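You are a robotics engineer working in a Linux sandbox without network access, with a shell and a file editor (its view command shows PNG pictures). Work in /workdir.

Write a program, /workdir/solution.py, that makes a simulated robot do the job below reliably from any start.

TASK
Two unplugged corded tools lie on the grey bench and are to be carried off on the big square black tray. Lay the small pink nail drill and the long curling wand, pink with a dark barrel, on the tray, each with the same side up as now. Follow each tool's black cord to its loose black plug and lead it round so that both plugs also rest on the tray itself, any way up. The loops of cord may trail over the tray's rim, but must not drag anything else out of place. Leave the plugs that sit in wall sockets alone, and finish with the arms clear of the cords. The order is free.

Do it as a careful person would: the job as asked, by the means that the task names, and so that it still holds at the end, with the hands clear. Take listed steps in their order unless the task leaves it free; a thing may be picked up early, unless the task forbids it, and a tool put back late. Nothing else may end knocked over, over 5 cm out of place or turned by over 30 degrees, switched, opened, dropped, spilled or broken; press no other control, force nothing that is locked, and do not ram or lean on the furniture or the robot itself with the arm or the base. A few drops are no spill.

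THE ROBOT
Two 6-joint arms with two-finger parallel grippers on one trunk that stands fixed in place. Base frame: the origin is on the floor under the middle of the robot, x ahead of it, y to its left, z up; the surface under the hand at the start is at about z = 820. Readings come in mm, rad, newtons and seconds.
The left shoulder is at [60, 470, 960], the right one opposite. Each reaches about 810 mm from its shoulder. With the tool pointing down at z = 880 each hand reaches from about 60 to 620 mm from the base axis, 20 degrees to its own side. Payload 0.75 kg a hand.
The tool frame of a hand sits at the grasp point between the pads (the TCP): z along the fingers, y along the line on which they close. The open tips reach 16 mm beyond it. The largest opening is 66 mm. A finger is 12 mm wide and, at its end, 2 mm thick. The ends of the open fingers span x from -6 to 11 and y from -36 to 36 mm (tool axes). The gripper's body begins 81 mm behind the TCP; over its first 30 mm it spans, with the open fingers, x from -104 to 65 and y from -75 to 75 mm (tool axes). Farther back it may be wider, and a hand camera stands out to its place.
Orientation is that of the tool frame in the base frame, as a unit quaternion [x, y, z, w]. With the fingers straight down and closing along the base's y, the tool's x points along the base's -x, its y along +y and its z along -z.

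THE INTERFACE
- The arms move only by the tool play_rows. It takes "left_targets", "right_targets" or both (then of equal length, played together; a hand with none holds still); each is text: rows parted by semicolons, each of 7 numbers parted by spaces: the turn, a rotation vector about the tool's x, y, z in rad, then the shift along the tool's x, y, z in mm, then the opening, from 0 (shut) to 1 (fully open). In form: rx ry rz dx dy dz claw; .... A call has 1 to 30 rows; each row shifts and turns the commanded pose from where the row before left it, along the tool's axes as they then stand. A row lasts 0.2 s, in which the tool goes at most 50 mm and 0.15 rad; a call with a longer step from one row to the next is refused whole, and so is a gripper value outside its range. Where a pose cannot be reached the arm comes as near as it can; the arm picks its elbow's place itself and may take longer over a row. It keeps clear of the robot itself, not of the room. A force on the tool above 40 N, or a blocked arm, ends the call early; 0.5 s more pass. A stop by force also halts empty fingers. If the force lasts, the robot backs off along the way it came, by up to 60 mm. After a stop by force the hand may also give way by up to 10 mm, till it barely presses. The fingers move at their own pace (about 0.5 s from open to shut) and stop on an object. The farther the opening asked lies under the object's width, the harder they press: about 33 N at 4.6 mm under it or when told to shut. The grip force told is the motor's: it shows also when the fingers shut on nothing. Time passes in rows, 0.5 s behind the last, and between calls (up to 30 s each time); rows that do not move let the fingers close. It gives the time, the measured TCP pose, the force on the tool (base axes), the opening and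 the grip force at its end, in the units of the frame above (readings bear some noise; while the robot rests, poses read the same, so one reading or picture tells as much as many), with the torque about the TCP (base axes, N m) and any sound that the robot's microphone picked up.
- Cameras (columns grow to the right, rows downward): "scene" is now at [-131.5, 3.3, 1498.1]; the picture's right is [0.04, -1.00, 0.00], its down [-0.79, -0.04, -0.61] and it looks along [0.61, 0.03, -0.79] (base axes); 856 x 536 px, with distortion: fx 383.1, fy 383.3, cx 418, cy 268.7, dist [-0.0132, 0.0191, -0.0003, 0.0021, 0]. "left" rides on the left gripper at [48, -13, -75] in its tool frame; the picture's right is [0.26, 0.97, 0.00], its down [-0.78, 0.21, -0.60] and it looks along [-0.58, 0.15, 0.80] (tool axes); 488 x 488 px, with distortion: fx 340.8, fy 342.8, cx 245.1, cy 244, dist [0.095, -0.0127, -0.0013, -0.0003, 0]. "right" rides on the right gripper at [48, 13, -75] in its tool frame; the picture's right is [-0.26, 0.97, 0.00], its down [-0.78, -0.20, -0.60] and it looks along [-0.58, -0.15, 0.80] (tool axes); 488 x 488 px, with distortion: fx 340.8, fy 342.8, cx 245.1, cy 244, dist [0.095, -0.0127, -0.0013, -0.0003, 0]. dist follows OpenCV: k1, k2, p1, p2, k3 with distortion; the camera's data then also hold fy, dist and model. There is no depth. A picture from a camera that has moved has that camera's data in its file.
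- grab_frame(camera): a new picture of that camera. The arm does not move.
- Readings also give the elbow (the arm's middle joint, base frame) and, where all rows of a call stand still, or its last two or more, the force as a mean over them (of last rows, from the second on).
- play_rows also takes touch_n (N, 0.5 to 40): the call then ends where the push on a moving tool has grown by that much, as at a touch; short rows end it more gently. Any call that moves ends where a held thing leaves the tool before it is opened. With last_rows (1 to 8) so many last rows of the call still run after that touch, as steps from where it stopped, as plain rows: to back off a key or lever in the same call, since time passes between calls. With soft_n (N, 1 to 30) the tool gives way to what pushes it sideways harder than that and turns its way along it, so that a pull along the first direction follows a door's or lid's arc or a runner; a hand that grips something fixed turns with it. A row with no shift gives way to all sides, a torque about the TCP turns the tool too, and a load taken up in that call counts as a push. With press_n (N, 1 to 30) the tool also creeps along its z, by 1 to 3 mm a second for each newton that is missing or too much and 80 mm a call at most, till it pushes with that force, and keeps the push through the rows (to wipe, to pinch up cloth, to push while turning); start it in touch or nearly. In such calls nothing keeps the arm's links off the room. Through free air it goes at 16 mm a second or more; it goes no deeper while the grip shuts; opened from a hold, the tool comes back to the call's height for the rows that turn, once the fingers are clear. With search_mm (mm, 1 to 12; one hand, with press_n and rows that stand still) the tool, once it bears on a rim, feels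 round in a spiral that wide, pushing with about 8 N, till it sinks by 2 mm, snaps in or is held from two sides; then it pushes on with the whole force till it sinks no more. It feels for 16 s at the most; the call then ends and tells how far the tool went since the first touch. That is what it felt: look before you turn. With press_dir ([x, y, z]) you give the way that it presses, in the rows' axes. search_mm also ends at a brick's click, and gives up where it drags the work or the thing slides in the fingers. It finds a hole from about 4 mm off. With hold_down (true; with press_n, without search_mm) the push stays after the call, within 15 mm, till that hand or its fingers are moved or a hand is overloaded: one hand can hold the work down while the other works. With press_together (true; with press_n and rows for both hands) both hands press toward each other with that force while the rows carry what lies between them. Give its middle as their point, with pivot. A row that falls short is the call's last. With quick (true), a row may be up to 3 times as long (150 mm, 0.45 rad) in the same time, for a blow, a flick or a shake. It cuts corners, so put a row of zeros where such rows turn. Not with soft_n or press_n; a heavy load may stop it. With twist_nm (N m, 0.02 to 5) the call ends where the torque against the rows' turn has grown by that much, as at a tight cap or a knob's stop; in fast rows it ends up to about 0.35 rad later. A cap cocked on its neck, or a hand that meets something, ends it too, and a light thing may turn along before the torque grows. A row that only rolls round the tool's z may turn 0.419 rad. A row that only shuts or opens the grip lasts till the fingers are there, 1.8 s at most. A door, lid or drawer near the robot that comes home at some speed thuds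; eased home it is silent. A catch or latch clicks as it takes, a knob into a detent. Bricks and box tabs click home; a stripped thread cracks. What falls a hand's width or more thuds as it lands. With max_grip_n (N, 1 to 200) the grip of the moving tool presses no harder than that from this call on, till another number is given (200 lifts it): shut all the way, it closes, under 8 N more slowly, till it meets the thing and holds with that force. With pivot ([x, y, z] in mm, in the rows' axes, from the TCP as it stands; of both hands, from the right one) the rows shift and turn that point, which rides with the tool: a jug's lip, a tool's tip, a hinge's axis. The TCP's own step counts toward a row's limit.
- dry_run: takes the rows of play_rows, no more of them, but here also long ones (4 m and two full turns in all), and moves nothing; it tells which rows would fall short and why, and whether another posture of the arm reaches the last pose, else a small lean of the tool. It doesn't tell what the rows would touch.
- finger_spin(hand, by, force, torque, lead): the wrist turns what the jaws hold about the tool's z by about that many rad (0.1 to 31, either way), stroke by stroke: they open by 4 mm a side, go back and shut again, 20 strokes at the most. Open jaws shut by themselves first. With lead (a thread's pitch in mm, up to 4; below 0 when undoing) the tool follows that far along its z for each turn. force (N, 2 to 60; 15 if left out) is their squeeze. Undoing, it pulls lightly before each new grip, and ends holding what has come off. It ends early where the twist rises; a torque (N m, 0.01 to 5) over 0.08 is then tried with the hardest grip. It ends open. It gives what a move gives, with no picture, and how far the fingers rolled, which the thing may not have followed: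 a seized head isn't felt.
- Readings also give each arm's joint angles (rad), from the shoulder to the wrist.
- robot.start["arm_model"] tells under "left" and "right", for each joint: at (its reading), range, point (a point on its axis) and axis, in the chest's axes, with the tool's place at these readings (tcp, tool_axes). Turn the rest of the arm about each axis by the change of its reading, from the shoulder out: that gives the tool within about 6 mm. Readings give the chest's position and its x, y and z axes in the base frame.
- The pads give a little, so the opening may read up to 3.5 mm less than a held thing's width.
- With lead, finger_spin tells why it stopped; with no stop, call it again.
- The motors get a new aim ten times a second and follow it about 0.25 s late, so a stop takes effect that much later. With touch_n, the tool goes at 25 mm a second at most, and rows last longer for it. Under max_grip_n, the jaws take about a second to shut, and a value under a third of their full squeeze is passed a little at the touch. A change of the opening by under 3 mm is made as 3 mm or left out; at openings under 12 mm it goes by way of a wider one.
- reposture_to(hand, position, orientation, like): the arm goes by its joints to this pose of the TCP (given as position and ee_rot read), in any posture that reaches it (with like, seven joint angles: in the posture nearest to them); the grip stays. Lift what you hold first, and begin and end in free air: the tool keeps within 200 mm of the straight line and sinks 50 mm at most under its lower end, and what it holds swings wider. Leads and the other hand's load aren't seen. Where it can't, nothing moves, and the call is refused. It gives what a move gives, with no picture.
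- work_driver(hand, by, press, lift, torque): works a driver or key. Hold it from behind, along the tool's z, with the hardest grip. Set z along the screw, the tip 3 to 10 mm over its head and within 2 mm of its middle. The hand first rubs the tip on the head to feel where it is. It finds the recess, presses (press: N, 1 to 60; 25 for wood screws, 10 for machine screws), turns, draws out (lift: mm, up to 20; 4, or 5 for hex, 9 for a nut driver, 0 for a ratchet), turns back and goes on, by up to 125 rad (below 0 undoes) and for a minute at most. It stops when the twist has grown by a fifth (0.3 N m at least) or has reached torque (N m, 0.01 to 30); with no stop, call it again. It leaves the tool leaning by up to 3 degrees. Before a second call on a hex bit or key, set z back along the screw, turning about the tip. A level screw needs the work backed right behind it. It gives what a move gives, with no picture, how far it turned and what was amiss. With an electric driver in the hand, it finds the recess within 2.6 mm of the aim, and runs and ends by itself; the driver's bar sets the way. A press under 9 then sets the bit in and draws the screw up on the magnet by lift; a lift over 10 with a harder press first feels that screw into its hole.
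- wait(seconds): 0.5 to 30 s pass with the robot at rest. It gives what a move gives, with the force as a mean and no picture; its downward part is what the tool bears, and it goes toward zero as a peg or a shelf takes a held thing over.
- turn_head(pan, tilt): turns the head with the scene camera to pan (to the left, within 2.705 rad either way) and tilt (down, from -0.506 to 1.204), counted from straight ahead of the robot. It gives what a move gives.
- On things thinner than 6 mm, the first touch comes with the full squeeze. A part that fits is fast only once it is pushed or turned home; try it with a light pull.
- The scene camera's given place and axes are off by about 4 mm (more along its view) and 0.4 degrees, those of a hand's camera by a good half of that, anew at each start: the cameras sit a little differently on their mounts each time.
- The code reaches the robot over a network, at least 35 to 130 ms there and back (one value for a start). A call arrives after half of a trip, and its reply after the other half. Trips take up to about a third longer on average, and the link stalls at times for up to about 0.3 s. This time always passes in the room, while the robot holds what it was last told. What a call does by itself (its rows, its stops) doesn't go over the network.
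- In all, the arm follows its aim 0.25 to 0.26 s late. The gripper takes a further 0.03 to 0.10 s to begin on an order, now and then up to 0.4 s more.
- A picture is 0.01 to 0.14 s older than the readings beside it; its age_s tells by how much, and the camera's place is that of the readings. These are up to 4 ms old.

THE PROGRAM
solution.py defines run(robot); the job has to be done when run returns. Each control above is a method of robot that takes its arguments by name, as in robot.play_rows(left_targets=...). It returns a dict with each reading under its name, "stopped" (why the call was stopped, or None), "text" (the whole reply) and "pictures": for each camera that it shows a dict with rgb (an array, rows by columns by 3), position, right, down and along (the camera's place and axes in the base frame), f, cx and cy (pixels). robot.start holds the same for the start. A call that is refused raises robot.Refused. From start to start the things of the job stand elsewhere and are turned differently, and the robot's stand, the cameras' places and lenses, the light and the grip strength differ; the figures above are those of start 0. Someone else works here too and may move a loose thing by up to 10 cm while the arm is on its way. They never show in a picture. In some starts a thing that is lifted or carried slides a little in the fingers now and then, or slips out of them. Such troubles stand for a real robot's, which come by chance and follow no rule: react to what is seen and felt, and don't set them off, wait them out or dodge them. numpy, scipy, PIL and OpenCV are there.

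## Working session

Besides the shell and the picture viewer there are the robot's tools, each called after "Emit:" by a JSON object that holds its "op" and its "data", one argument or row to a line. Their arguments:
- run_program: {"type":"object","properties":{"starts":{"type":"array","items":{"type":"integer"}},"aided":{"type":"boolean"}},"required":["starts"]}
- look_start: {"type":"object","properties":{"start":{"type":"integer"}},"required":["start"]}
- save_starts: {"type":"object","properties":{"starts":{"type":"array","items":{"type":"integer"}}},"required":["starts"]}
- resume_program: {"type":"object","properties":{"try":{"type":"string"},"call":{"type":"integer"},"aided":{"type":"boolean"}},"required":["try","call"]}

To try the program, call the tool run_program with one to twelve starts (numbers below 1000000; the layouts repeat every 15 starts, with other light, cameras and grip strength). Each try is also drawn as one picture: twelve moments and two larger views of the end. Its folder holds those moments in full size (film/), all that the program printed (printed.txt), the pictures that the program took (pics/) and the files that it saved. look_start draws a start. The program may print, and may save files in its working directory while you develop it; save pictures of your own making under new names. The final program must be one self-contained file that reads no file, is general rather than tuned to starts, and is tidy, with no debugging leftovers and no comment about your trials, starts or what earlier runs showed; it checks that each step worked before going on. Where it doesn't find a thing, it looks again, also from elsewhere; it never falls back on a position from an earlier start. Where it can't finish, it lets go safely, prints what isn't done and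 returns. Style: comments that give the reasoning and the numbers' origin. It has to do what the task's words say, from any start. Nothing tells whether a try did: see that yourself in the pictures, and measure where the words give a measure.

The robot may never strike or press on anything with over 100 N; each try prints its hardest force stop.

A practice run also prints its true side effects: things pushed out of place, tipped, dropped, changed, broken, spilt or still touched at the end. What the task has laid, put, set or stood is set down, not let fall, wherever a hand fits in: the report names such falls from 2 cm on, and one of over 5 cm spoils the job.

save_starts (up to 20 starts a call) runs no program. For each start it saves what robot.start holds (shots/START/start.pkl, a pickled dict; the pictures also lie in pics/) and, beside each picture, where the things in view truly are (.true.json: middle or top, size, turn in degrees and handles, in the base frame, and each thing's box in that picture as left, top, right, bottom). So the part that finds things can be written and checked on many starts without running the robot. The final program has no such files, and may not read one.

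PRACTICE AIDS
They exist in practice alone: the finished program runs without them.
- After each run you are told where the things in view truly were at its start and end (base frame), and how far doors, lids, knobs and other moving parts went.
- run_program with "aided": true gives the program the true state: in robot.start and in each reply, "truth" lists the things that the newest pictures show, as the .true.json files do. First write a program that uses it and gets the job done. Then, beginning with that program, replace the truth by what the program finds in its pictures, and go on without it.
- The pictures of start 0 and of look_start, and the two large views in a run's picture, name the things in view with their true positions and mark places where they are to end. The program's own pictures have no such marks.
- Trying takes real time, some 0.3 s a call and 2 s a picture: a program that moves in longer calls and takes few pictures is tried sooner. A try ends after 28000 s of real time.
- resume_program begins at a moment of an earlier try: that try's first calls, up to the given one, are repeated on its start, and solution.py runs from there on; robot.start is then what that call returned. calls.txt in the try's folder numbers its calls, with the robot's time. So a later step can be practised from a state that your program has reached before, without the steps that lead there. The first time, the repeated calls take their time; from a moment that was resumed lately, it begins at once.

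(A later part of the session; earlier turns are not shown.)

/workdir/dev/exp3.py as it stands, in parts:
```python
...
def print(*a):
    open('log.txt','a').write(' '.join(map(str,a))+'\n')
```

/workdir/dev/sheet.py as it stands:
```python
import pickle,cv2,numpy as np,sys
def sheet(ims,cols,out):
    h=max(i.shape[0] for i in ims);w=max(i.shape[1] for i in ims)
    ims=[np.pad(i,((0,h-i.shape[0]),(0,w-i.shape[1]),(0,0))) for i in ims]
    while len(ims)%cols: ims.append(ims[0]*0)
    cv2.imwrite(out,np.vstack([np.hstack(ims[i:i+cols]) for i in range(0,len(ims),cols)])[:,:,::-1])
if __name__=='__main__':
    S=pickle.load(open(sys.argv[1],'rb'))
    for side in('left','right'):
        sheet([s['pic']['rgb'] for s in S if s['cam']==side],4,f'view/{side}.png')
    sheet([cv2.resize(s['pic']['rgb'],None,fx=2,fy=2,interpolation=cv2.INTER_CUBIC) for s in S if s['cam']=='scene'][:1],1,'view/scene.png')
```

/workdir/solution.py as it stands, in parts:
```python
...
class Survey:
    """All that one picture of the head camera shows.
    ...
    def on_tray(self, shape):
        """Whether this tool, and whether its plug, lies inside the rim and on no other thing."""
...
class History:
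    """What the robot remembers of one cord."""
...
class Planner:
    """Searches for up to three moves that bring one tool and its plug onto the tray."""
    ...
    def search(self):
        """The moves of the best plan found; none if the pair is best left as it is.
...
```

View /workdir/runs/038_start265/film.png

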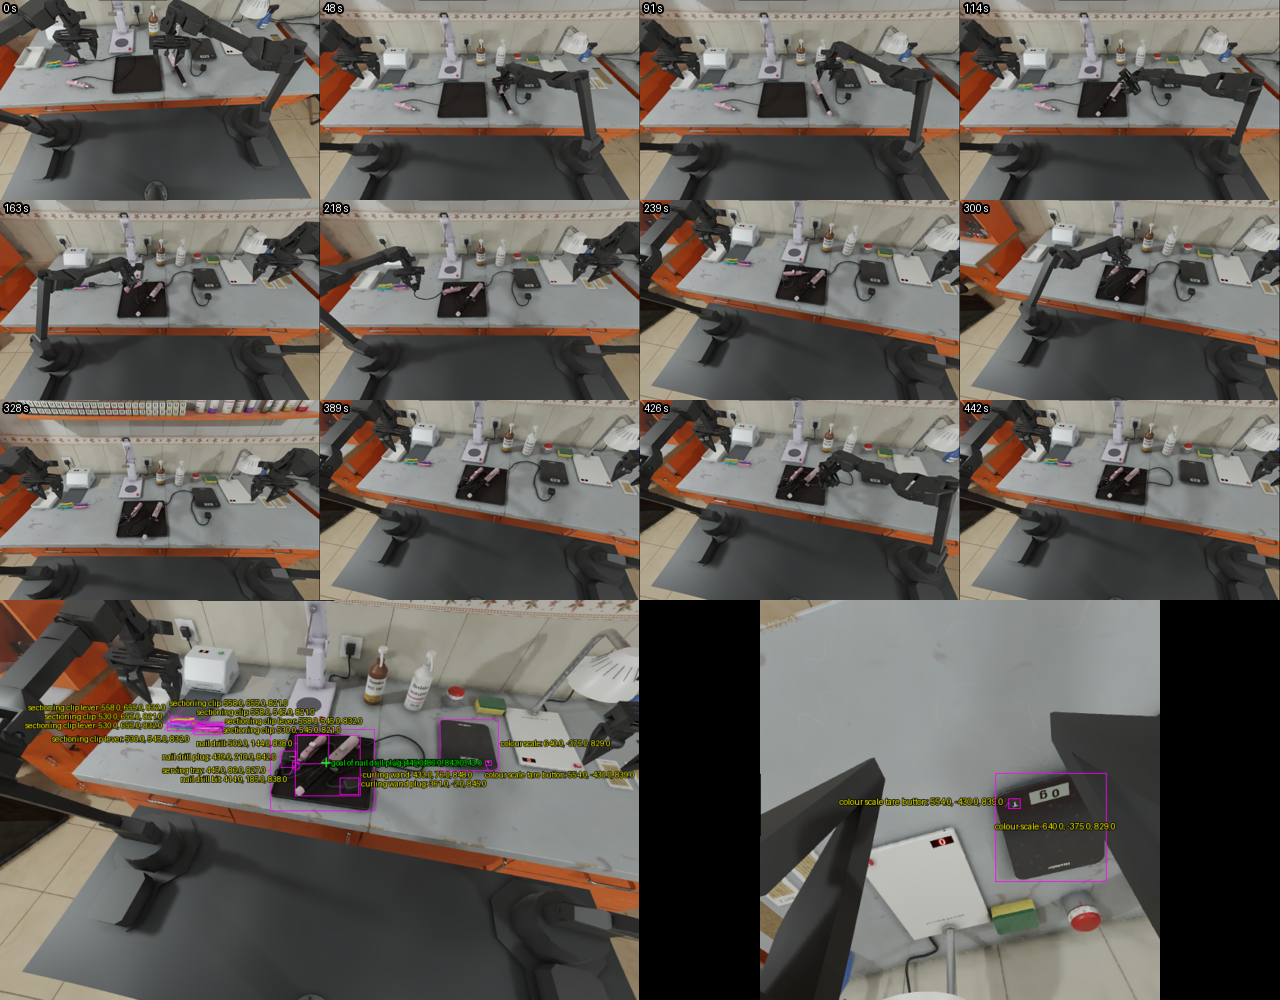

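```bash
cd /workdir/dev && cat > z2.py <<'E'
import glob,cv2
from sheet import sheet
def c(f,x,y,w=150,h=125):
    im=cv2.imread(f)[:,:,::-1]; im=cv2.resize(im[y:y+h,x:x+w],(600,500),interpolation=cv2.INTER_CUBIC)
    im=(255*(im/255.)**0.6).astype('uint8');cv2.putText(im,f[-36:],(2,18),0,.6,(255,0,0),2);return im
R='/workdir/runs/038_start'
last=lambda n:sorted(glob.glob(R+n+'/pics/*scene.png'))[-1]
sheet([c(R+'265/pics/067_scene.png',305,205),c(R+'265/pics/086_scene.png',305,205),c(R+'265/pics/110_scene.png',305,205),c(R+'265/film/11_442s.png',358,165),c(sorted(glob.glob(R+'256/film/*'))[-1],335,215,160,133),c(sorted(glob.glob(R+'260/film/*'))[-1],315,205,190,158)],3,'../view/a.png')
E
python z2.py
```

```text
(no output)
```

View /workdir/view/a.png

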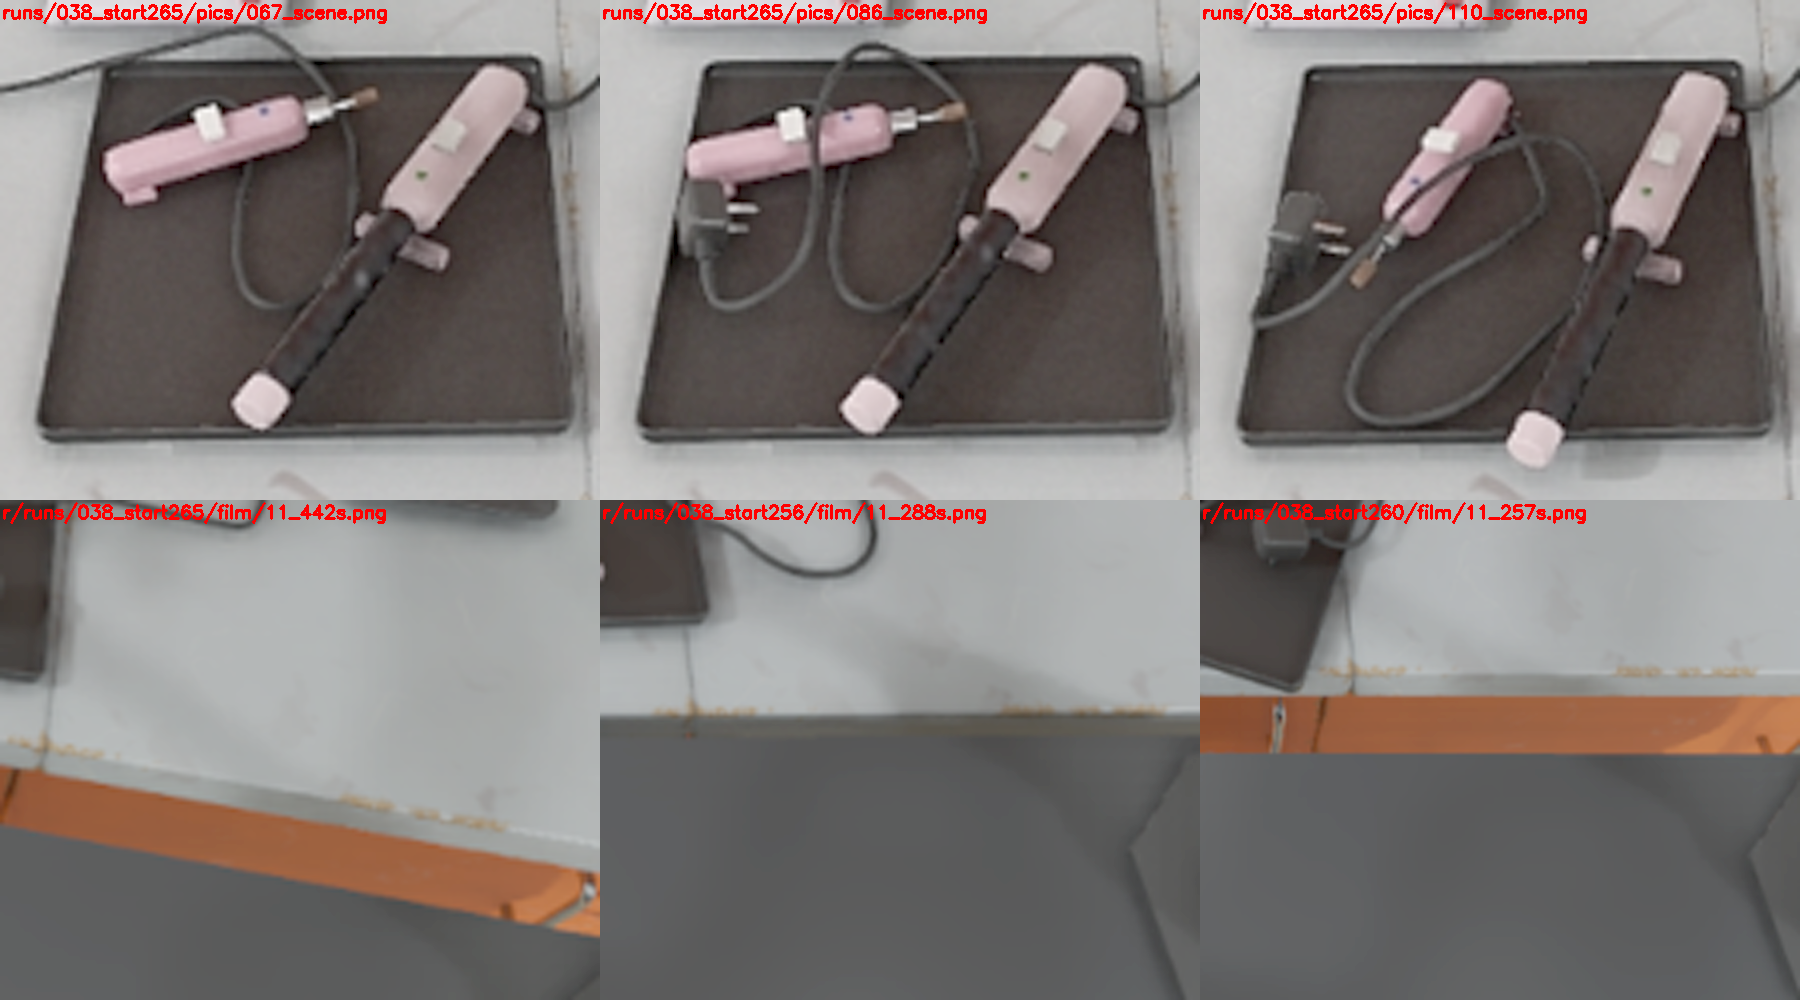

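```bash
cd /workdir/dev && sed -i '$d' z2.py && cat >> z2.py <<'E'
sheet([c(last('265'),358,165),c(last('256'),330,210,170,142),c(last('260'),312,200,200,167)],3,'../view/a.png')
E
python z2.py; cat > marg.py <<'E'
import numpy as np
# start: drill, tray, wand, wand plug, drill plug (true end poses)
T={256:[(509,10,-84),(410,13,2),(401,37,-51),(411,-82),(338,97)],
257:[(380,199,-173),(389,96,102),(376,80,-123),(358,-11),(478,136)],
258:[(393,79,58),(441,46,177),(460,11,-51),(451,103),(357,132)],
259:[(464,51,-42),(418,-17,172),(417,-12,-142),(340,-92),(337,2)],
260:[(478,104,-13),(419,10,-20),(409,0,19),(357,-69),(495,41)],
261:[(268,85,-90),(363,46,-88),(389,46,138),(446,2),(350,126)],
262:[(292,132,-91),(398,110,8),(388,77,-39),(424,8),(382,205)],
263:[(452,111,2),(420,0,0),(420,20,-135),(415,-89),(341,21)],
264:[(444,70,175),(411,-41,2),(417,-39,-131),(335,-128),(485,-27)],
265:[(502,144,155),(445,86,1),(433,76,-119),(361,-2),(439,210)],
266:[(361,130,18),(397,45,173),(379,59,-64),(455,-61),(490,9)]}
u=lambda a:np.array([np.cos(np.radians(a)),np.sin(np.radians(a))])
def show(T):
  for k,(d,t,w,p,q) in T.items():
    m=lambda P:min(145-max(abs((x-np.array(t[:2]))@u(t[2])),abs((x-np.array(t[:2]))@u(t[2]+90))) for x in P)
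    print(k,'drill',round(m([d[:2]+s*u(d[2]) for s in(-74,107)])),'wand',round(m([w[:2]+s*u(w[2]+90) for s in(-150,150)])),'plug middles',round(m([np.array(p)])),round(m([np.array(q)])))
if __name__=='__main__': show(T)
E
python marg.py; for d in ../runs/038_start2{56,57,58,59,60,61,62,63,64,65,66}; do echo -n "${d##*start}: "; ls $d/pics/*.png | sed 's/.*\///; s/.png//; s/_scene/S/; s/_left/l/; s/_right/r/; s/^0*//' | tail -n +4 | tr '\n' ' '; echo; done
```

```text
256 drill 32 wand 17 plug middles 50 59
257 drill 33 wand 23 plug middles 47 50
258 drill 21 wand 11 plug middles 88 57
259 drill 20 wand 35 plug middles 60 62
260 drill 16 wand 16 plug middles 50 84
261 drill 29 wand 15 plug middles 64 65
262 drill 26 wand 11 plug middles 40 49
263 drill 6 wand 19 plug middles 56 66
264 drill 22 wand 29 plug middles 61 71
265 drill 20 wand 3 plug middles 58 21
266 drill 20 wand 0 plug middles 47 48
256: 5S 6l 7r 11r 13r 20S 28S 32r 34r 40S 48S 52l 54l 62S 70S 74l 76l 83S 90S 94l 96l 100S 107S 
257: 5S 6l 7r 11r 13r 19S 27S 31r 33r 39S 47S 51l 53l 58S 66S 70l 72l 78S 85S 
258: 5S 6l 7r 11r 13r 24S 32S 36r 38r 43S 56S 60l 62l 67S 75S 79l 81l 88S 95S 
259: 5S 6l 7r 11l 14l 23S 27l 29l 37S 45S 49l 51l 62S 66l 68l 75S 83S 87r 89r 95S 103S 107r 109r 115S 123S 127l 129l 133S 140S 144l 146l 153S 160S 163l 166l 168l 175S 182S 185l 188S 191l 194l 196l 203S 210S 213l 216S 
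260: 5S 6l 7r 11r 13r 18S 27S 31r 35S 39r 41r 48S 56S 60l 62l 67S 75S 79l 81l 88S 95S 
261: 5S 6l 7r 11r 13r 19S 27S 31r 33r 40S 48S 52l 54l 59S 67S 71l 73l 79S 86S 
262: 5S 6l 7r 11l 13l 18S 26S 30l 32l 38S 46S 50r 52r 58S 66S 70r 72r 78S 85S 
263: 5S 6l 7r 11r 13r 19S 27S 31r 33r 39S 47S 51l 53l 58S 66S 70l 72l 78S 85S 88l 91S 94l 97S 
264: 5S 6l 8r 12r 14r 20S 29S 33r 35r 41S 49S 53l 55l 60S 68S 72l 74l 80S 88S 92r 94r 98S 105S 
265: 5S 6l 7r 11r 13r 24S 28r 30r 35S 48S 52l 54l 59S 67S 71l 73l 79S 86S 88S 90S 92S 97l 99l 103S 110S 112S 114S 116S 121l 123l 127S 134S 136S 138S 140S 144r 146r 152S 159S 161S 
266: 5S 6l 8r 11l 14l 26S 30l 32l 43S 47r 49r 54S 62S 66r 68r 73S 81S 85l 87l 92S 100S 104l 106l 112S 119S 122l 125l 127l 133S 140S 143l 146S 149l 152S 
```

View /workdir/view/a.png

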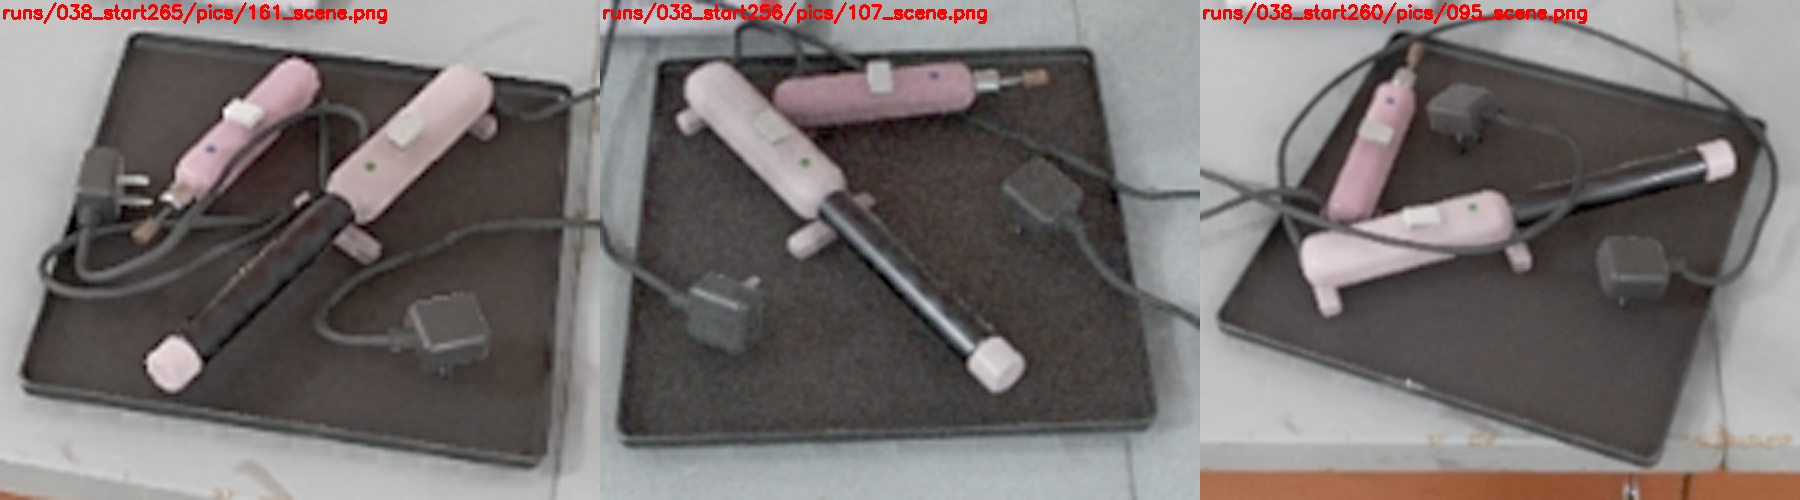

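```bash
cd /workdir && cat > dev/t51.py <<'E'
import json,cv2,numpy as np,time,resource,importlib.util,sys
sys.dont_write_bytecode=True
sp=importlib.util.spec_from_file_location('s','/workdir/solution.py');m=importlib.util.module_from_spec(sp);sp.loader.exec_module(m)
b='/workdir/runs/038_start255/pics/047_scene'
p=json.load(open(b+'.json'));print(list(p));p={k:(np.array(v) if isinstance(v,list) else v) for k,v in p.items()}
p['rgb']=cv2.imread(b+'.png')[:,:,::-1].copy();p.setdefault('f',p.get('fx'))
t=time.time();s=m.Survey(p,{},{},[],[]);print([s.on_tray(k) for k in s.tools],s.doubts.values(),round(time.time()-t))
for seed in (0,1):
    t=time.time();mv=m.Planner(s,m.DRILL,m.History(),np.random.default_rng(seed)).search()
    print(len(mv),'moves',round(time.time()-t),'s',resource.getrusage(0).ru_maxrss//1024,'MB')
E
python dev/t51.py; ls -l --time-style=full-iso runs/038_start255/pics/047_scene.png runs/038_start255/pics/000_scene.png runs/038_start255/printed.txt runs/038_start25[678]/pics/000_scene.png | cut -c24-; dmesg 2>/dev/null | grep -i "oom\|killed" | tail -3
```

```text
['position', 'right', 'down', 'along', 'f', 'cx', 'cy', 'fy', 'dist', 'model', 'age_s']
[[True, np.True_], [np.False_, np.False_]] dict_values([0, 0]) 4
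2 moves 162 s 592 MB
2 moves 186 s 592 MB
t 499897 1970-01-01 00:00:00.000000000 +0000 runs/038_start255/pics/000_scene.png
t 511674 1970-01-01 00:00:00.000000000 +0000 runs/038_start255/pics/047_scene.png
t      0 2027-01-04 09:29:47.110980777 +0000 runs/038_start255/printed.txt
t 715547 1970-01-01 00:00:00.000000000 +0000 runs/038_start256/pics/000_scene.png
t 710276 1970-01-01 00:00:00.000000000 +0000 runs/038_start257/pics/000_scene.png
t 707103 1970-01-01 00:00:00.000000000 +0000 runs/038_start258/pics/000_scene.png
```

Emit:
{"op": "run_program", "data": {
  "starts": [267,268,269,270]
}}

```text
start 267: the program ran to its end; ended at 336 s after 114 calls; force stops 0; side effects: none; picture: runs/039_start267/film.png
truly, at the start (base frame, mm): nail drill middle [430.0, 249.0, 834.0], turned 4.0 degrees; serving tray middle [470.0, 50.0, 827.0], turned 0.0 degrees; curling wand middle [376.0, -188.0, 843.0], turned 85.0 degrees; curling wand plug middle [269.0, -314.0, 841.0], turned 101.0 degrees; nail drill plug middle [489.0, 471.0, 839.0], turned 17.0 degrees; curling wand switch middle [304.0, -181.0, 860.0], turned to -12.0 degrees (shut -12.0, open 12.0); nail drill switch middle [426.0, 248.0, 851.0], turned to -12.0 degrees (shut -12.0, open 12.0); curling wand cord middle [231.0, -298.0, 754.0]; nail drill bit middle [527.0, 256.0, 834.0], turned to 0.0 degrees (shut 0.0, open 360.0); colour mixer paddle middle [712.0, 205.0, 1083.0], turned to 0.0 degrees (shut 0.0, open 360.0); nail drill cord middle [554.0, 385.0, 842.0]; colour scale tare button middle [554.0, -430.0, 839.0], slid to -0.0 (shut 0.0, open 2.0); colour mixer switch middle [654.0, 143.0, 841.0], turned to -12.0 degrees (shut -12.0, open 12.0); colour scale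 middle [640.0, -375.0, 829.0], turned -90.0 degrees
truly, at the end (base frame, mm): nail drill middle [428.0, 97.0, 838.0], turned 25.0 degrees; serving tray middle [470.0, 50.0, 827.0], turned 0.0 degrees; curling wand middle [472.0, 41.0, 845.0], turned 126.0 degrees; curling wand plug middle [503.0, -45.0, 846.0], turned 150.0 degrees; nail drill plug middle [371.0, 148.0, 844.0], turned 99.0 degrees; sectioning clip lever middle [530.0, 545.0, 832.0], turned to -0.0 degrees (shut 0.0, open 30.0); colour scale tare button middle [554.0, -430.0, 839.0], slid to -0.0 (shut 0.0, open 2.0); sectioning clip middle [530.0, 545.0, 821.0], turned -93.0 degrees; sectioning clip lever middle [558.0, 545.0, 832.0], turned to -0.0 degrees (shut 0.0, open 30.0); sectioning clip middle [558.0, 545.0, 821.0], turned -91.0 degrees; nail drill cord middle [463.0, 233.0, 844.0]; sectioning clip lever middle [530.0, 655.0, 832.0], turned to -0.0 degrees (shut 0.0, open 30.0); sectioning clip middle [530.0, 655.0, 821.0], turned -92.0 degrees; sectioning clip lever middle [558.0, 655.0, 832.0], turned to -0.0 degrees (shut 0.0, open 30.0); sectioning clip middle [558.0, 655.0, 821.0], turned -85.0 degrees; colour scale middle [640.0, -375.0, 829.0], turned -90.0 degrees
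truly, parts that move: curling wand switch turns from -12 (shut) to 12 (open) degrees: -12 at the start, -12 to -12 on the way, -12 at the end; nail drill switch turns from -12 (shut) to 12 (open) degrees: -12 at the start, -12 to -12 on the way, -12 at the end; nail drill bit turns from 0 (shut) to 360 (open) degrees: 0 at the start, -0.7 to 0 on the way, -0.7 at the end; colour mixer paddle turns from 0 (shut) to 360 (open) degrees: 0 at the start, 0 to 0 on the way, 0 at the end; colour scale tare button slides from 0 (shut) to 2 (open) mm: -0 at the start, -0 to -0 on the way, -0 at the end; colour mixer switch turns from -12 (shut) to 12 (open) degrees: -12 at the start, -12 to -12 on the way, -12 at the end; sectioning clip lever turns from 0 (shut) to 30 (open) degrees: -0 at the start, -0 to -0 on the way, -0 at the end; sectioning clip lever turns from 0 (shut) to 30 (open) degrees: -0 at the start, -0 to -0 on the way, -0 at the end
Both tools and both plugs lie on the tray.

start 268: the program ran to its end; ended at 382 s after 167 calls; force stops 0; side effects: none; picture: runs/039_start268/film.png
truly, at the start (base frame, mm): nail drill middle [290.0, 289.0, 834.0], turned 155.0 degrees; serving tray middle [395.0, 33.0, 827.0], turned 3.0 degrees; curling wand middle [395.0, -295.0, 841.0], turned -173.0 degrees; curling wand plug middle [284.0, -254.0, 839.0], turned 28.0 degrees; nail drill plug middle [646.0, 369.0, 841.0], turned -107.0 degrees; nail drill switch middle [293.0, 288.0, 851.0], turned to -12.0 degrees (shut -12.0, open 12.0); curling wand switch middle [403.0, -364.0, 865.0], turned to -12.0 degrees (shut -12.0, open 12.0); nail drill cord middle [332.0, 397.0, 827.0]; nail drill bit middle [202.0, 330.0, 834.0],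 turned to 0.0 degrees (shut 0.0, open 360.0); colour mixer paddle middle [662.0, 155.0, 1083.0], turned to 0.0 degrees (shut 0.0, open 360.0); colour mixer switch middle [604.0, 93.0, 841.0], turned to -12.0 degrees (shut -12.0, open 12.0); sectioning clip lever middle [480.0, 495.0, 832.0], turned to -0.0 degrees (shut 0.0, open 30.0); sectioning clip middle [480.0, 496.0, 821.0], turned -93.0 degrees; sectioning clip lever middle [508.0, 496.0, 832.0], turned to -0.0 degrees (shut 0.0, open 30.0); sectioning clip middle [508.0, 496.0, 821.0], turned -91.0 degrees; curling wand cord middle [244.0, -484.0, 817.0]
truly, at the end (base frame, mm): nail drill middle [432.0, 145.0, 838.0], turned 176.0 degrees; serving tray middle [395.0, 33.0, 827.0], turned 3.0 degrees; curling wand middle [370.0, 35.0, 845.0], turned -137.0 degrees; curling wand plug middle [333.0, -41.0, 845.0], turned 37.0 degrees; nail drill plug middle [494.0, 31.0, 845.0], turned 167.0 degrees; sectioning clip lever middle [460.0, 482.0, 832.0], turned to -0.0 degrees (shut 0.0, open 30.0); sectioning clip middle [460.0, 482.0, 821.0], turned -93.0 degrees; colour scale tare button middle [504.0, -480.0, 839.0], slid to -0.0 (shut 0.0, open 2.0); sectioning clip lever middle [509.0, 483.0, 832.0], turned to -0.0 degrees (shut 0.0, open 30.0); sectioning clip middle [509.0, 484.0, 821.0], turned -91.0 degrees; sectioning clip lever middle [484.0, 604.0, 832.0], turned to -0.0 degrees (shut 0.0, open 30.0); sectioning clip middle [484.0, 605.0, 821.0], turned -88.0 degrees; curling wand cord middle [355.0, -234.0, 835.0]; sectioning clip lever middle [508.0, 605.0, 832.0], turned to -0.0 degrees (shut 0.0, open 30.0); sectioning clip middle [508.0, 605.0, 821.0], turned -85.0 degrees; colour scale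 middle [590.0, -425.0, 829.0], turned -90.0 degrees
truly, parts that move: nail drill switch turns from -12 (shut) to 12 (open) degrees: -12 at the start, -12 to -12 on the way, -12 at the end; curling wand switch turns from -12 (shut) to 12 (open) degrees: -12 at the start, -12 to -12 on the way, -12 at the end; nail drill bit turns from 0 (shut) to 360 (open) degrees: 0 at the start, 0 to 0 on the way, -0 at the end; colour mixer paddle turns from 0 (shut) to 360 (open) degrees: 0 at the start, 0 to 0 on the way, 0 at the end; colour mixer switch turns from -12 (shut) to 12 (open) degrees: -12 at the start, -12 to -12 on the way, -12 at the end; sectioning clip lever turns from 0 (shut) to 30 (open) degrees: -0 at the start, -0 to -0 on the way, -0 at the end; sectioning clip lever turns from 0 (shut) to 30 (open) degrees: -0 at the start, -0 to -0 on the way, -0 at the end; sectioning clip lever turns from 0 (shut) to 30 (open) degrees: -0 at the start, -0 to -0 on the way, -0 at the end
Both tools and both plugs lie on the tray.

start 269: the program ran to its end; ended at 309 s after 103 calls; force stops 0; side effects: none; picture: runs/039_start269/film.png
truly, at the start (base frame, mm): nail drill middle [353.0, 254.0, 834.0], turned 105.0 degrees; serving tray middle [470.0, 0.0, 827.0], turned 0.0 degrees; curling wand middle [508.0, -273.0, 841.0], turned -84.0 degrees; curling wand plug middle [469.0, -438.0, 841.0], turned 67.0 degrees; nail drill plug middle [544.0, 376.0, 841.0], turned -113.0 degrees; curling wand switch middle [577.0, -266.0, 865.0], turned to -12.0 degrees (shut -12.0, open 12.0); nail drill switch middle [354.0, 251.0, 851.0], turned to -12.0 degrees (shut -12.0, open 12.0); nail drill bit middle [328.0, 348.0, 834.0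], turned to -0.0 degrees (shut 0.0, open 360.0); colour scale tare button middle [554.0, -480.0, 839.0], slid to -0.0 (shut 0.0, open 2.0); nail drill cord middle [271.0, 364.0, 796.0]; colour scale middle [640.0, -425.0, 829.0], turned -90.0 degrees; colour mixer switch middle [654.0, 93.0, 841.0], turned to -12.0 degrees (shut -12.0, open 12.0); colour mixer paddle middle [712.0, 155.0, 1083.0], turned to 0.0 degrees (shut 0.0, open 360.0)
truly, at the end (base frame, mm): nail drill middle [414.0, 111.0, 838.0], turned 21.0 degrees; serving tray middle [468.0, 3.0, 827.0], turned 0.0 degrees; curling wand middle [448.0, 10.0, 845.0], turned -46.0 degrees; curling wand plug middle [402.0, 19.0, 840.0], turned 67.0 degrees; nail drill plug middle [542.0, -51.0, 845.0], turned 161.0 degrees; sectioning clip lever middle [530.0, 495.0, 832.0], turned to -0.0 degrees (shut 0.0, open 30.0); colour scale tare button middle [559.0, -487.0, 839.0], slid to -0.0 (shut 0.0, open 2.0); sectioning clip middle [530.0, 495.0, 821.0], turned -93.0 degrees; sectioning clip lever middle [558.0, 495.0, 832.0], turned to -0.0 degrees (shut 0.0, open 30.0); sectioning clip lever middle [530.0, 605.0, 832.0], turned to -0.0 degrees (shut 0.0, open 30.0); sectioning clip middle [558.0, 495.0, 821.0], turned -91.0 degrees; sectioning clip middle [530.0, 605.0, 821.0], turned -92.0 degrees; sectioning clip lever middle [558.0, 605.0, 832.0], turned to -0.0 degrees (shut 0.0, open 30.0); sectioning clip middle [558.0, 605.0, 821.0], turned -85.0 degrees; nail drill cord middle [490.0, 229.0, 841.0]; colour scale middle [642.0, -428.0, 829.0], turned -88.0 degrees
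truly, parts that move: curling wand switch turns from -12 (shut) to 12 (open) degrees: -12 at the start, -12 to -12 on the way, -12 at the end; nail drill switch turns from -12 (shut) to 12 (open) degrees: -12 at the start, -12 to -11.9 on the way, -12 at the end; nail drill bit turns from 0 (shut) to 360 (open) degrees: -0 at the start, -2.8 to -0 on the way, -2.4 at the end; colour scale tare button slides from 0 (shut) to 2 (open) mm: -0 at the start, -0 to -0 on the way, -0 at the end; colour mixer switch turns from -12 (shut) to 12 (open) degrees: -12 at the start, -12 to -11.7 on the way, -11.8 at the end; colour mixer paddle turns from 0 (shut) to 360 (open) degrees: 0 at the start, 0 to 0 on the way, -0 at the end; sectioning clip lever turns from 0 (shut) to 30 (open) degrees: -0 at the start, -0 to -0 on the way, -0 at the end; sectioning clip lever turns from 0 (shut) to 30 (open) degrees: -0 at the start, -0 to -0 on the way, -0 at the end
Both tools and both plugs lie on the tray.

start 270: the program ran to its end; ended at 227 s after 73 calls; force stops 0; side effects: none; picture: runs/039_start270/film.png
truly, at the start (base frame, mm): nail drill middle [411.0, 229.0, 834.0], turned 179.0 degrees; serving tray middle [397.0, -1.0, 827.0], turned -95.0 degrees; curling wand middle [479.0, -266.0, 841.0], turned -89.0 degrees; curling wand plug middle [330.0, -431.0, 841.0], turned -161.0 degrees; nail drill plug middle [457.0, 355.0, 843.0], turned 157.0 degrees; nail drill bit middle [314.0, 230.0, 834.0], turned to -0.0 degrees (shut 0.0, open 360.0); nail drill switch middle [415.0, 230.0, 851.0], turned to -12.0 degrees (shut -12.0, open 12.0); curling wand switch middle [548.0, -265.0, 865.0], turned to -12.0 degrees (shut -12.0, open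 12.0); nail drill cord middle [334.0, 294.0, 834.0]; colour mixer switch middle [604.0, 43.0, 841.0], turned to -12.0 degrees (shut -12.0, open 12.0); colour mixer paddle middle [662.0, 105.0, 1083.0], turned to 0.0 degrees (shut 0.0, open 360.0); curling wand cord middle [546.0, -421.0, 839.0]; red tint pump middle [762.0, -135.0, 1023.0], slid to -0.0 (shut 0.0, open 14.0)
truly, at the end (base frame, mm): nail drill middle [392.0, 100.0, 838.0], turned 166.0 degrees; serving tray middle [397.0, -1.0, 827.0], turned -95.0 degrees; curling wand middle [385.0, -20.0, 845.0], turned -56.0 degrees; curling wand plug middle [476.0, -89.0, 845.0], turned -127.0 degrees; nail drill plug middle [314.0, 15.0, 848.0], turned 43.0 degrees; sectioning clip lever middle [478.0, 449.0, 832.0], turned to -0.0 degrees (shut 0.0, open 30.0); sectioning clip middle [478.0, 450.0, 821.0], turned -96.0 degrees; sectioning clip lever middle [480.0, 555.0, 832.0], turned to -0.0 degrees (shut 0.0, open 30.0); colour scale tare button middle [504.0, -530.0, 839.0], slid to -0.0 (shut 0.0, open 2.0); sectioning clip lever middle [508.0, 445.0, 832.0], turned to -0.0 degrees (shut 0.0, open 30.0); sectioning clip middle [480.0, 555.0, 821.0], turned -92.0 degrees; sectioning clip middle [508.0, 445.0, 821.0], turned -91.0 degrees; sectioning clip lever middle [508.0, 555.0, 832.0], turned to -0.0 degrees (shut 0.0, open 30.0); sectioning clip middle [508.0, 555.0, 821.0], turned -85.0 degrees; colour scale middle [590.0, -475.0, 829.0], turned -90.0 degrees; clip tray middle [560.0, 710.0, 835.0], turned -90.0 degrees
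truly, parts that move: nail drill bit turns from 0 (shut) to 360 (open) degrees: -0 at the start, -0 to -0 on the way, 0 at the end; nail drill switch turns from -12 (shut) to 12 (open) degrees: -12 at the start, -12 to -12 on the way, -12 at the end; curling wand switch turns from -12 (shut) to 12 (open) degrees: -12 at the start, -12 to -12 on the way, -12 at the end; colour mixer switch turns from -12 (shut) to 12 (open) degrees: -12 at the start, -12 to -12 on the way, -12 at the end; colour mixer paddle turns from 0 (shut) to 360 (open) degrees: 0 at the start, 0 to 0 on the way, 0 at the end; red tint pump slides from 0 (shut) to 14 (open) mm: -0 at the start, -0 to -0 on the way, -0 at the end; sectioning clip lever turns from 0 (shut) to 30 (open) degrees: -0 at the start, -0 to -0 on the way, -0 at the end; sectioning clip lever turns from 0 (shut) to 30 (open) degrees: -0 at the start, -0 to -0 on the way, -0 at the end
Both tools and both plugs lie on the tray.
```

```bash
cd /workdir/dev && sed -i '$d' z2.py && cat >> z2.py <<'E'
R='/workdir/runs/039_start'
sheet([c(last('267'),315,190,170,142),c(last('268'),315,215,180,150),c(last('269'),335,190,170,142),c(last('270'),330,215,180,150)],2,'../view/a.png')
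E
python z2.py; python - <<'E'
from marg import show
show({267:[(428,97,25),(470,50,0),(472,41,126),(503,-45),(371,148)],268:[(432,145,176),(395,33,3),(370,35,-137),(333,-41),(494,31)],269:[(414,111,21),(468,3,0),(448,10,-46),(402,19),(542,-51)],270:[(392,100,166),(397,-1,-95),(385,-20,-56),(476,-89),(314,15)]})
E
for d in ../runs/039*; do echo -n "${d##*start}: "; ls $d/pics/*.png | sed 's/.*\///; s/.png//; s/_scene/S/; s/_left/l/; s/_right/r/; s/^0*//' | tail -n +4 | tr '\n' ' '; echo; done; cmp ../solution.py ../runs/039_start270/solution.py && cmp ../solution.py ../runs/038_start256/solution.py && echo same file
```

```text
267 drill 36 wand 22 plug middles 50 46
268 drill 22 wand 24 plug middles 74 46
269 drill -1 wand 17 plug middles 79 71
270 drill 26 wand 18 plug middles 59 61
267: 5S 6l 7r 11r 13r 20S 28S 32r 34r 40S 48S 52r 55S 59r 61r 66S 74S 78l 80l 90S 94l 96l 100S 107S 111l 114S 118l 120l 125S 132S 
268: 5S 6l 7r 11l 13l 23S 27l 29l 36S 44S 48l 50l 63S 67r 69r 74S 82S 86r 88r 93S 101S 105l 107l 111S 118S 122l 124l 130S 137S 140l 143l 145l 151S 158S 161l 164S 167l 170l 172l 178S 185S 188l 191S 
269: 5S 6l 7r 11r 13r 24S 32S 36r 38r 43S 51S 55l 57l 66S 70l 72l 77S 84S 88l 90l 96S 103S 106r 109r 113S 120S 
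270: 5S 6l 7r 11r 13r 19S 27S 31r 33r 40S 49S 53l 55l 60S 68S 72l 74l 81S 88S 
same file
```

View /workdir/view/a.png

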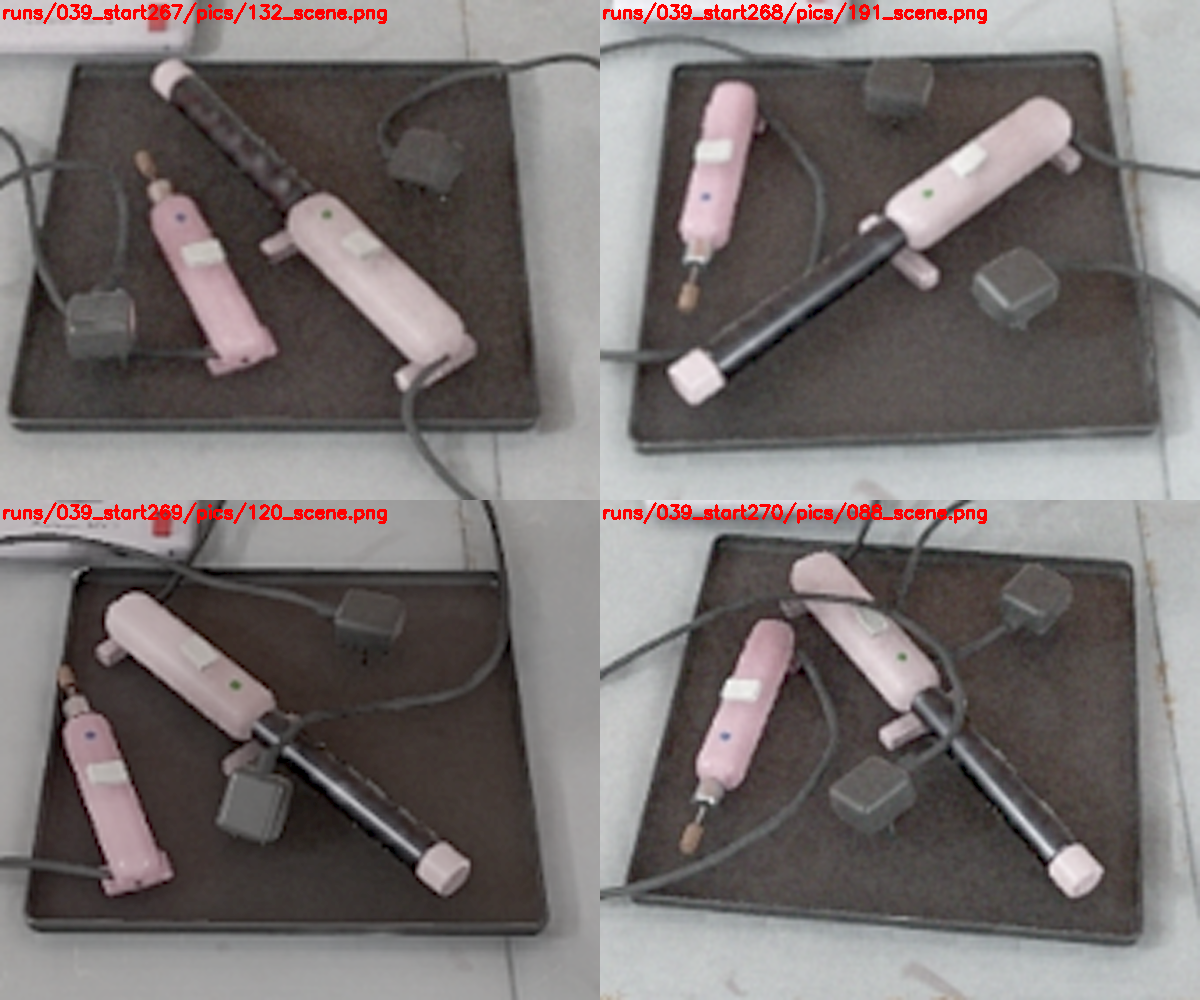

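```bash
cd /workdir/dev && cat > z3.py <<'E'
import cv2
from sheet import sheet
ims=[]
for k in (0,1):
  for d,ns,x in (('038_start265',('005','024'),380),('039_start267',('074','090'),210),('039_start269',('051','066'),200)):
    im=cv2.imread('/workdir/runs/%s/pics/%s_scene.png'%(d,ns[k]))[:,:,::-1]
    im=cv2.resize(im[180:370,x:x+270],(486,342),interpolation=cv2.INTER_CUBIC);cv2.putText(im,d[-3:]+' '+ns[k],(2,18),0,.6,(255,0,0),2);ims.append(im)
sheet(ims,3,'../view/a.png')
E
python z3.py; for d in ../runs/038_start2{56,57,58,60,64,65} ../runs/039_start26{7,9}; do echo -n "${d##*start}: "; awk '{c=($4=="play_rows")?".":($4=="grab_frame")?"G":($4=="turn_head")?" H":"?"; printf "%s",c} END{print ""}' $d/calls.txt; done
```

```text
256: .. HGGG..G.G....G..... HG..G.G....G..... HG..G.G.....G..... HG..G.G.....G..... HG..G.G...G..... HG
257: .. HGGG..G.G....G..... HG..G.G...G..... HG..G.G...G..... HG..G.G....G..... HG
258: .. HGGG..G.G......G..... HG..G.G...G......... HG..G.G...G..... HG..G.G.....G..... HG
260: .. HGGG..G.G...G..... HG..G. HG..G.G....G..... HG..G.G...G..... HG..G.G.....G..... HG
264: .. HGGG..G.G...G..... HG..G.G...G..... HG..G.G...G..... HG..G.G....G..... HG..G.G...G..... HG
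265: .. HGGG..G.G....... HG..G.G...G......... HG..G.G...G..... HG..G.G....G..... HG HG HG HG H..G.G...G..... HG HG HG HG H..G.G...G..... HG HG HG HG H..G.G....G..... HG HG
267: .. HGGG..G.G....G..... HG..G.G...G..... HG..G. HG..G.G...G..... HG..G.G....... HG..G.G...G..... HG..G. HG..G.G....G..... HG
269: .. HGGG..G.G......G..... HG..G.G...G..... HG..G.G...... HG..G.G...G..... HG..G.G....G..... HG..G.G...G..... HG
```

View /workdir/view/a.png

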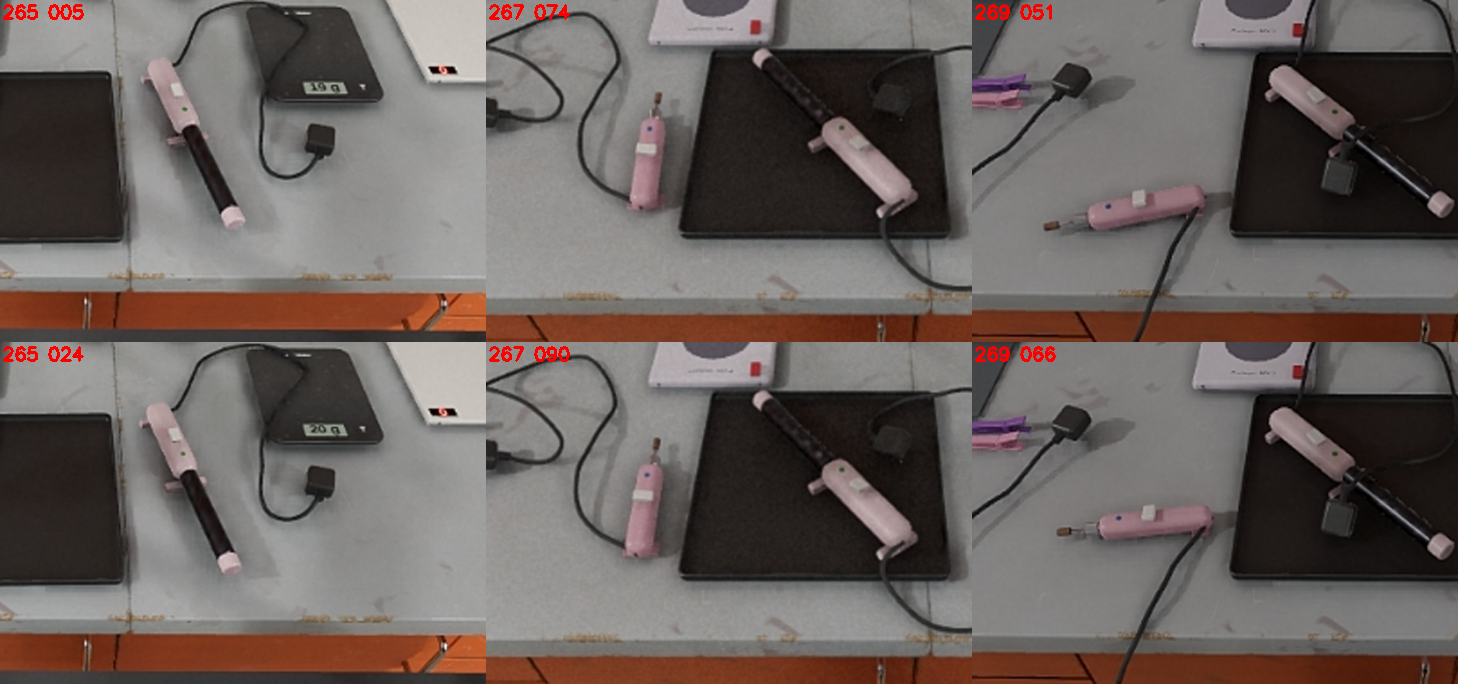

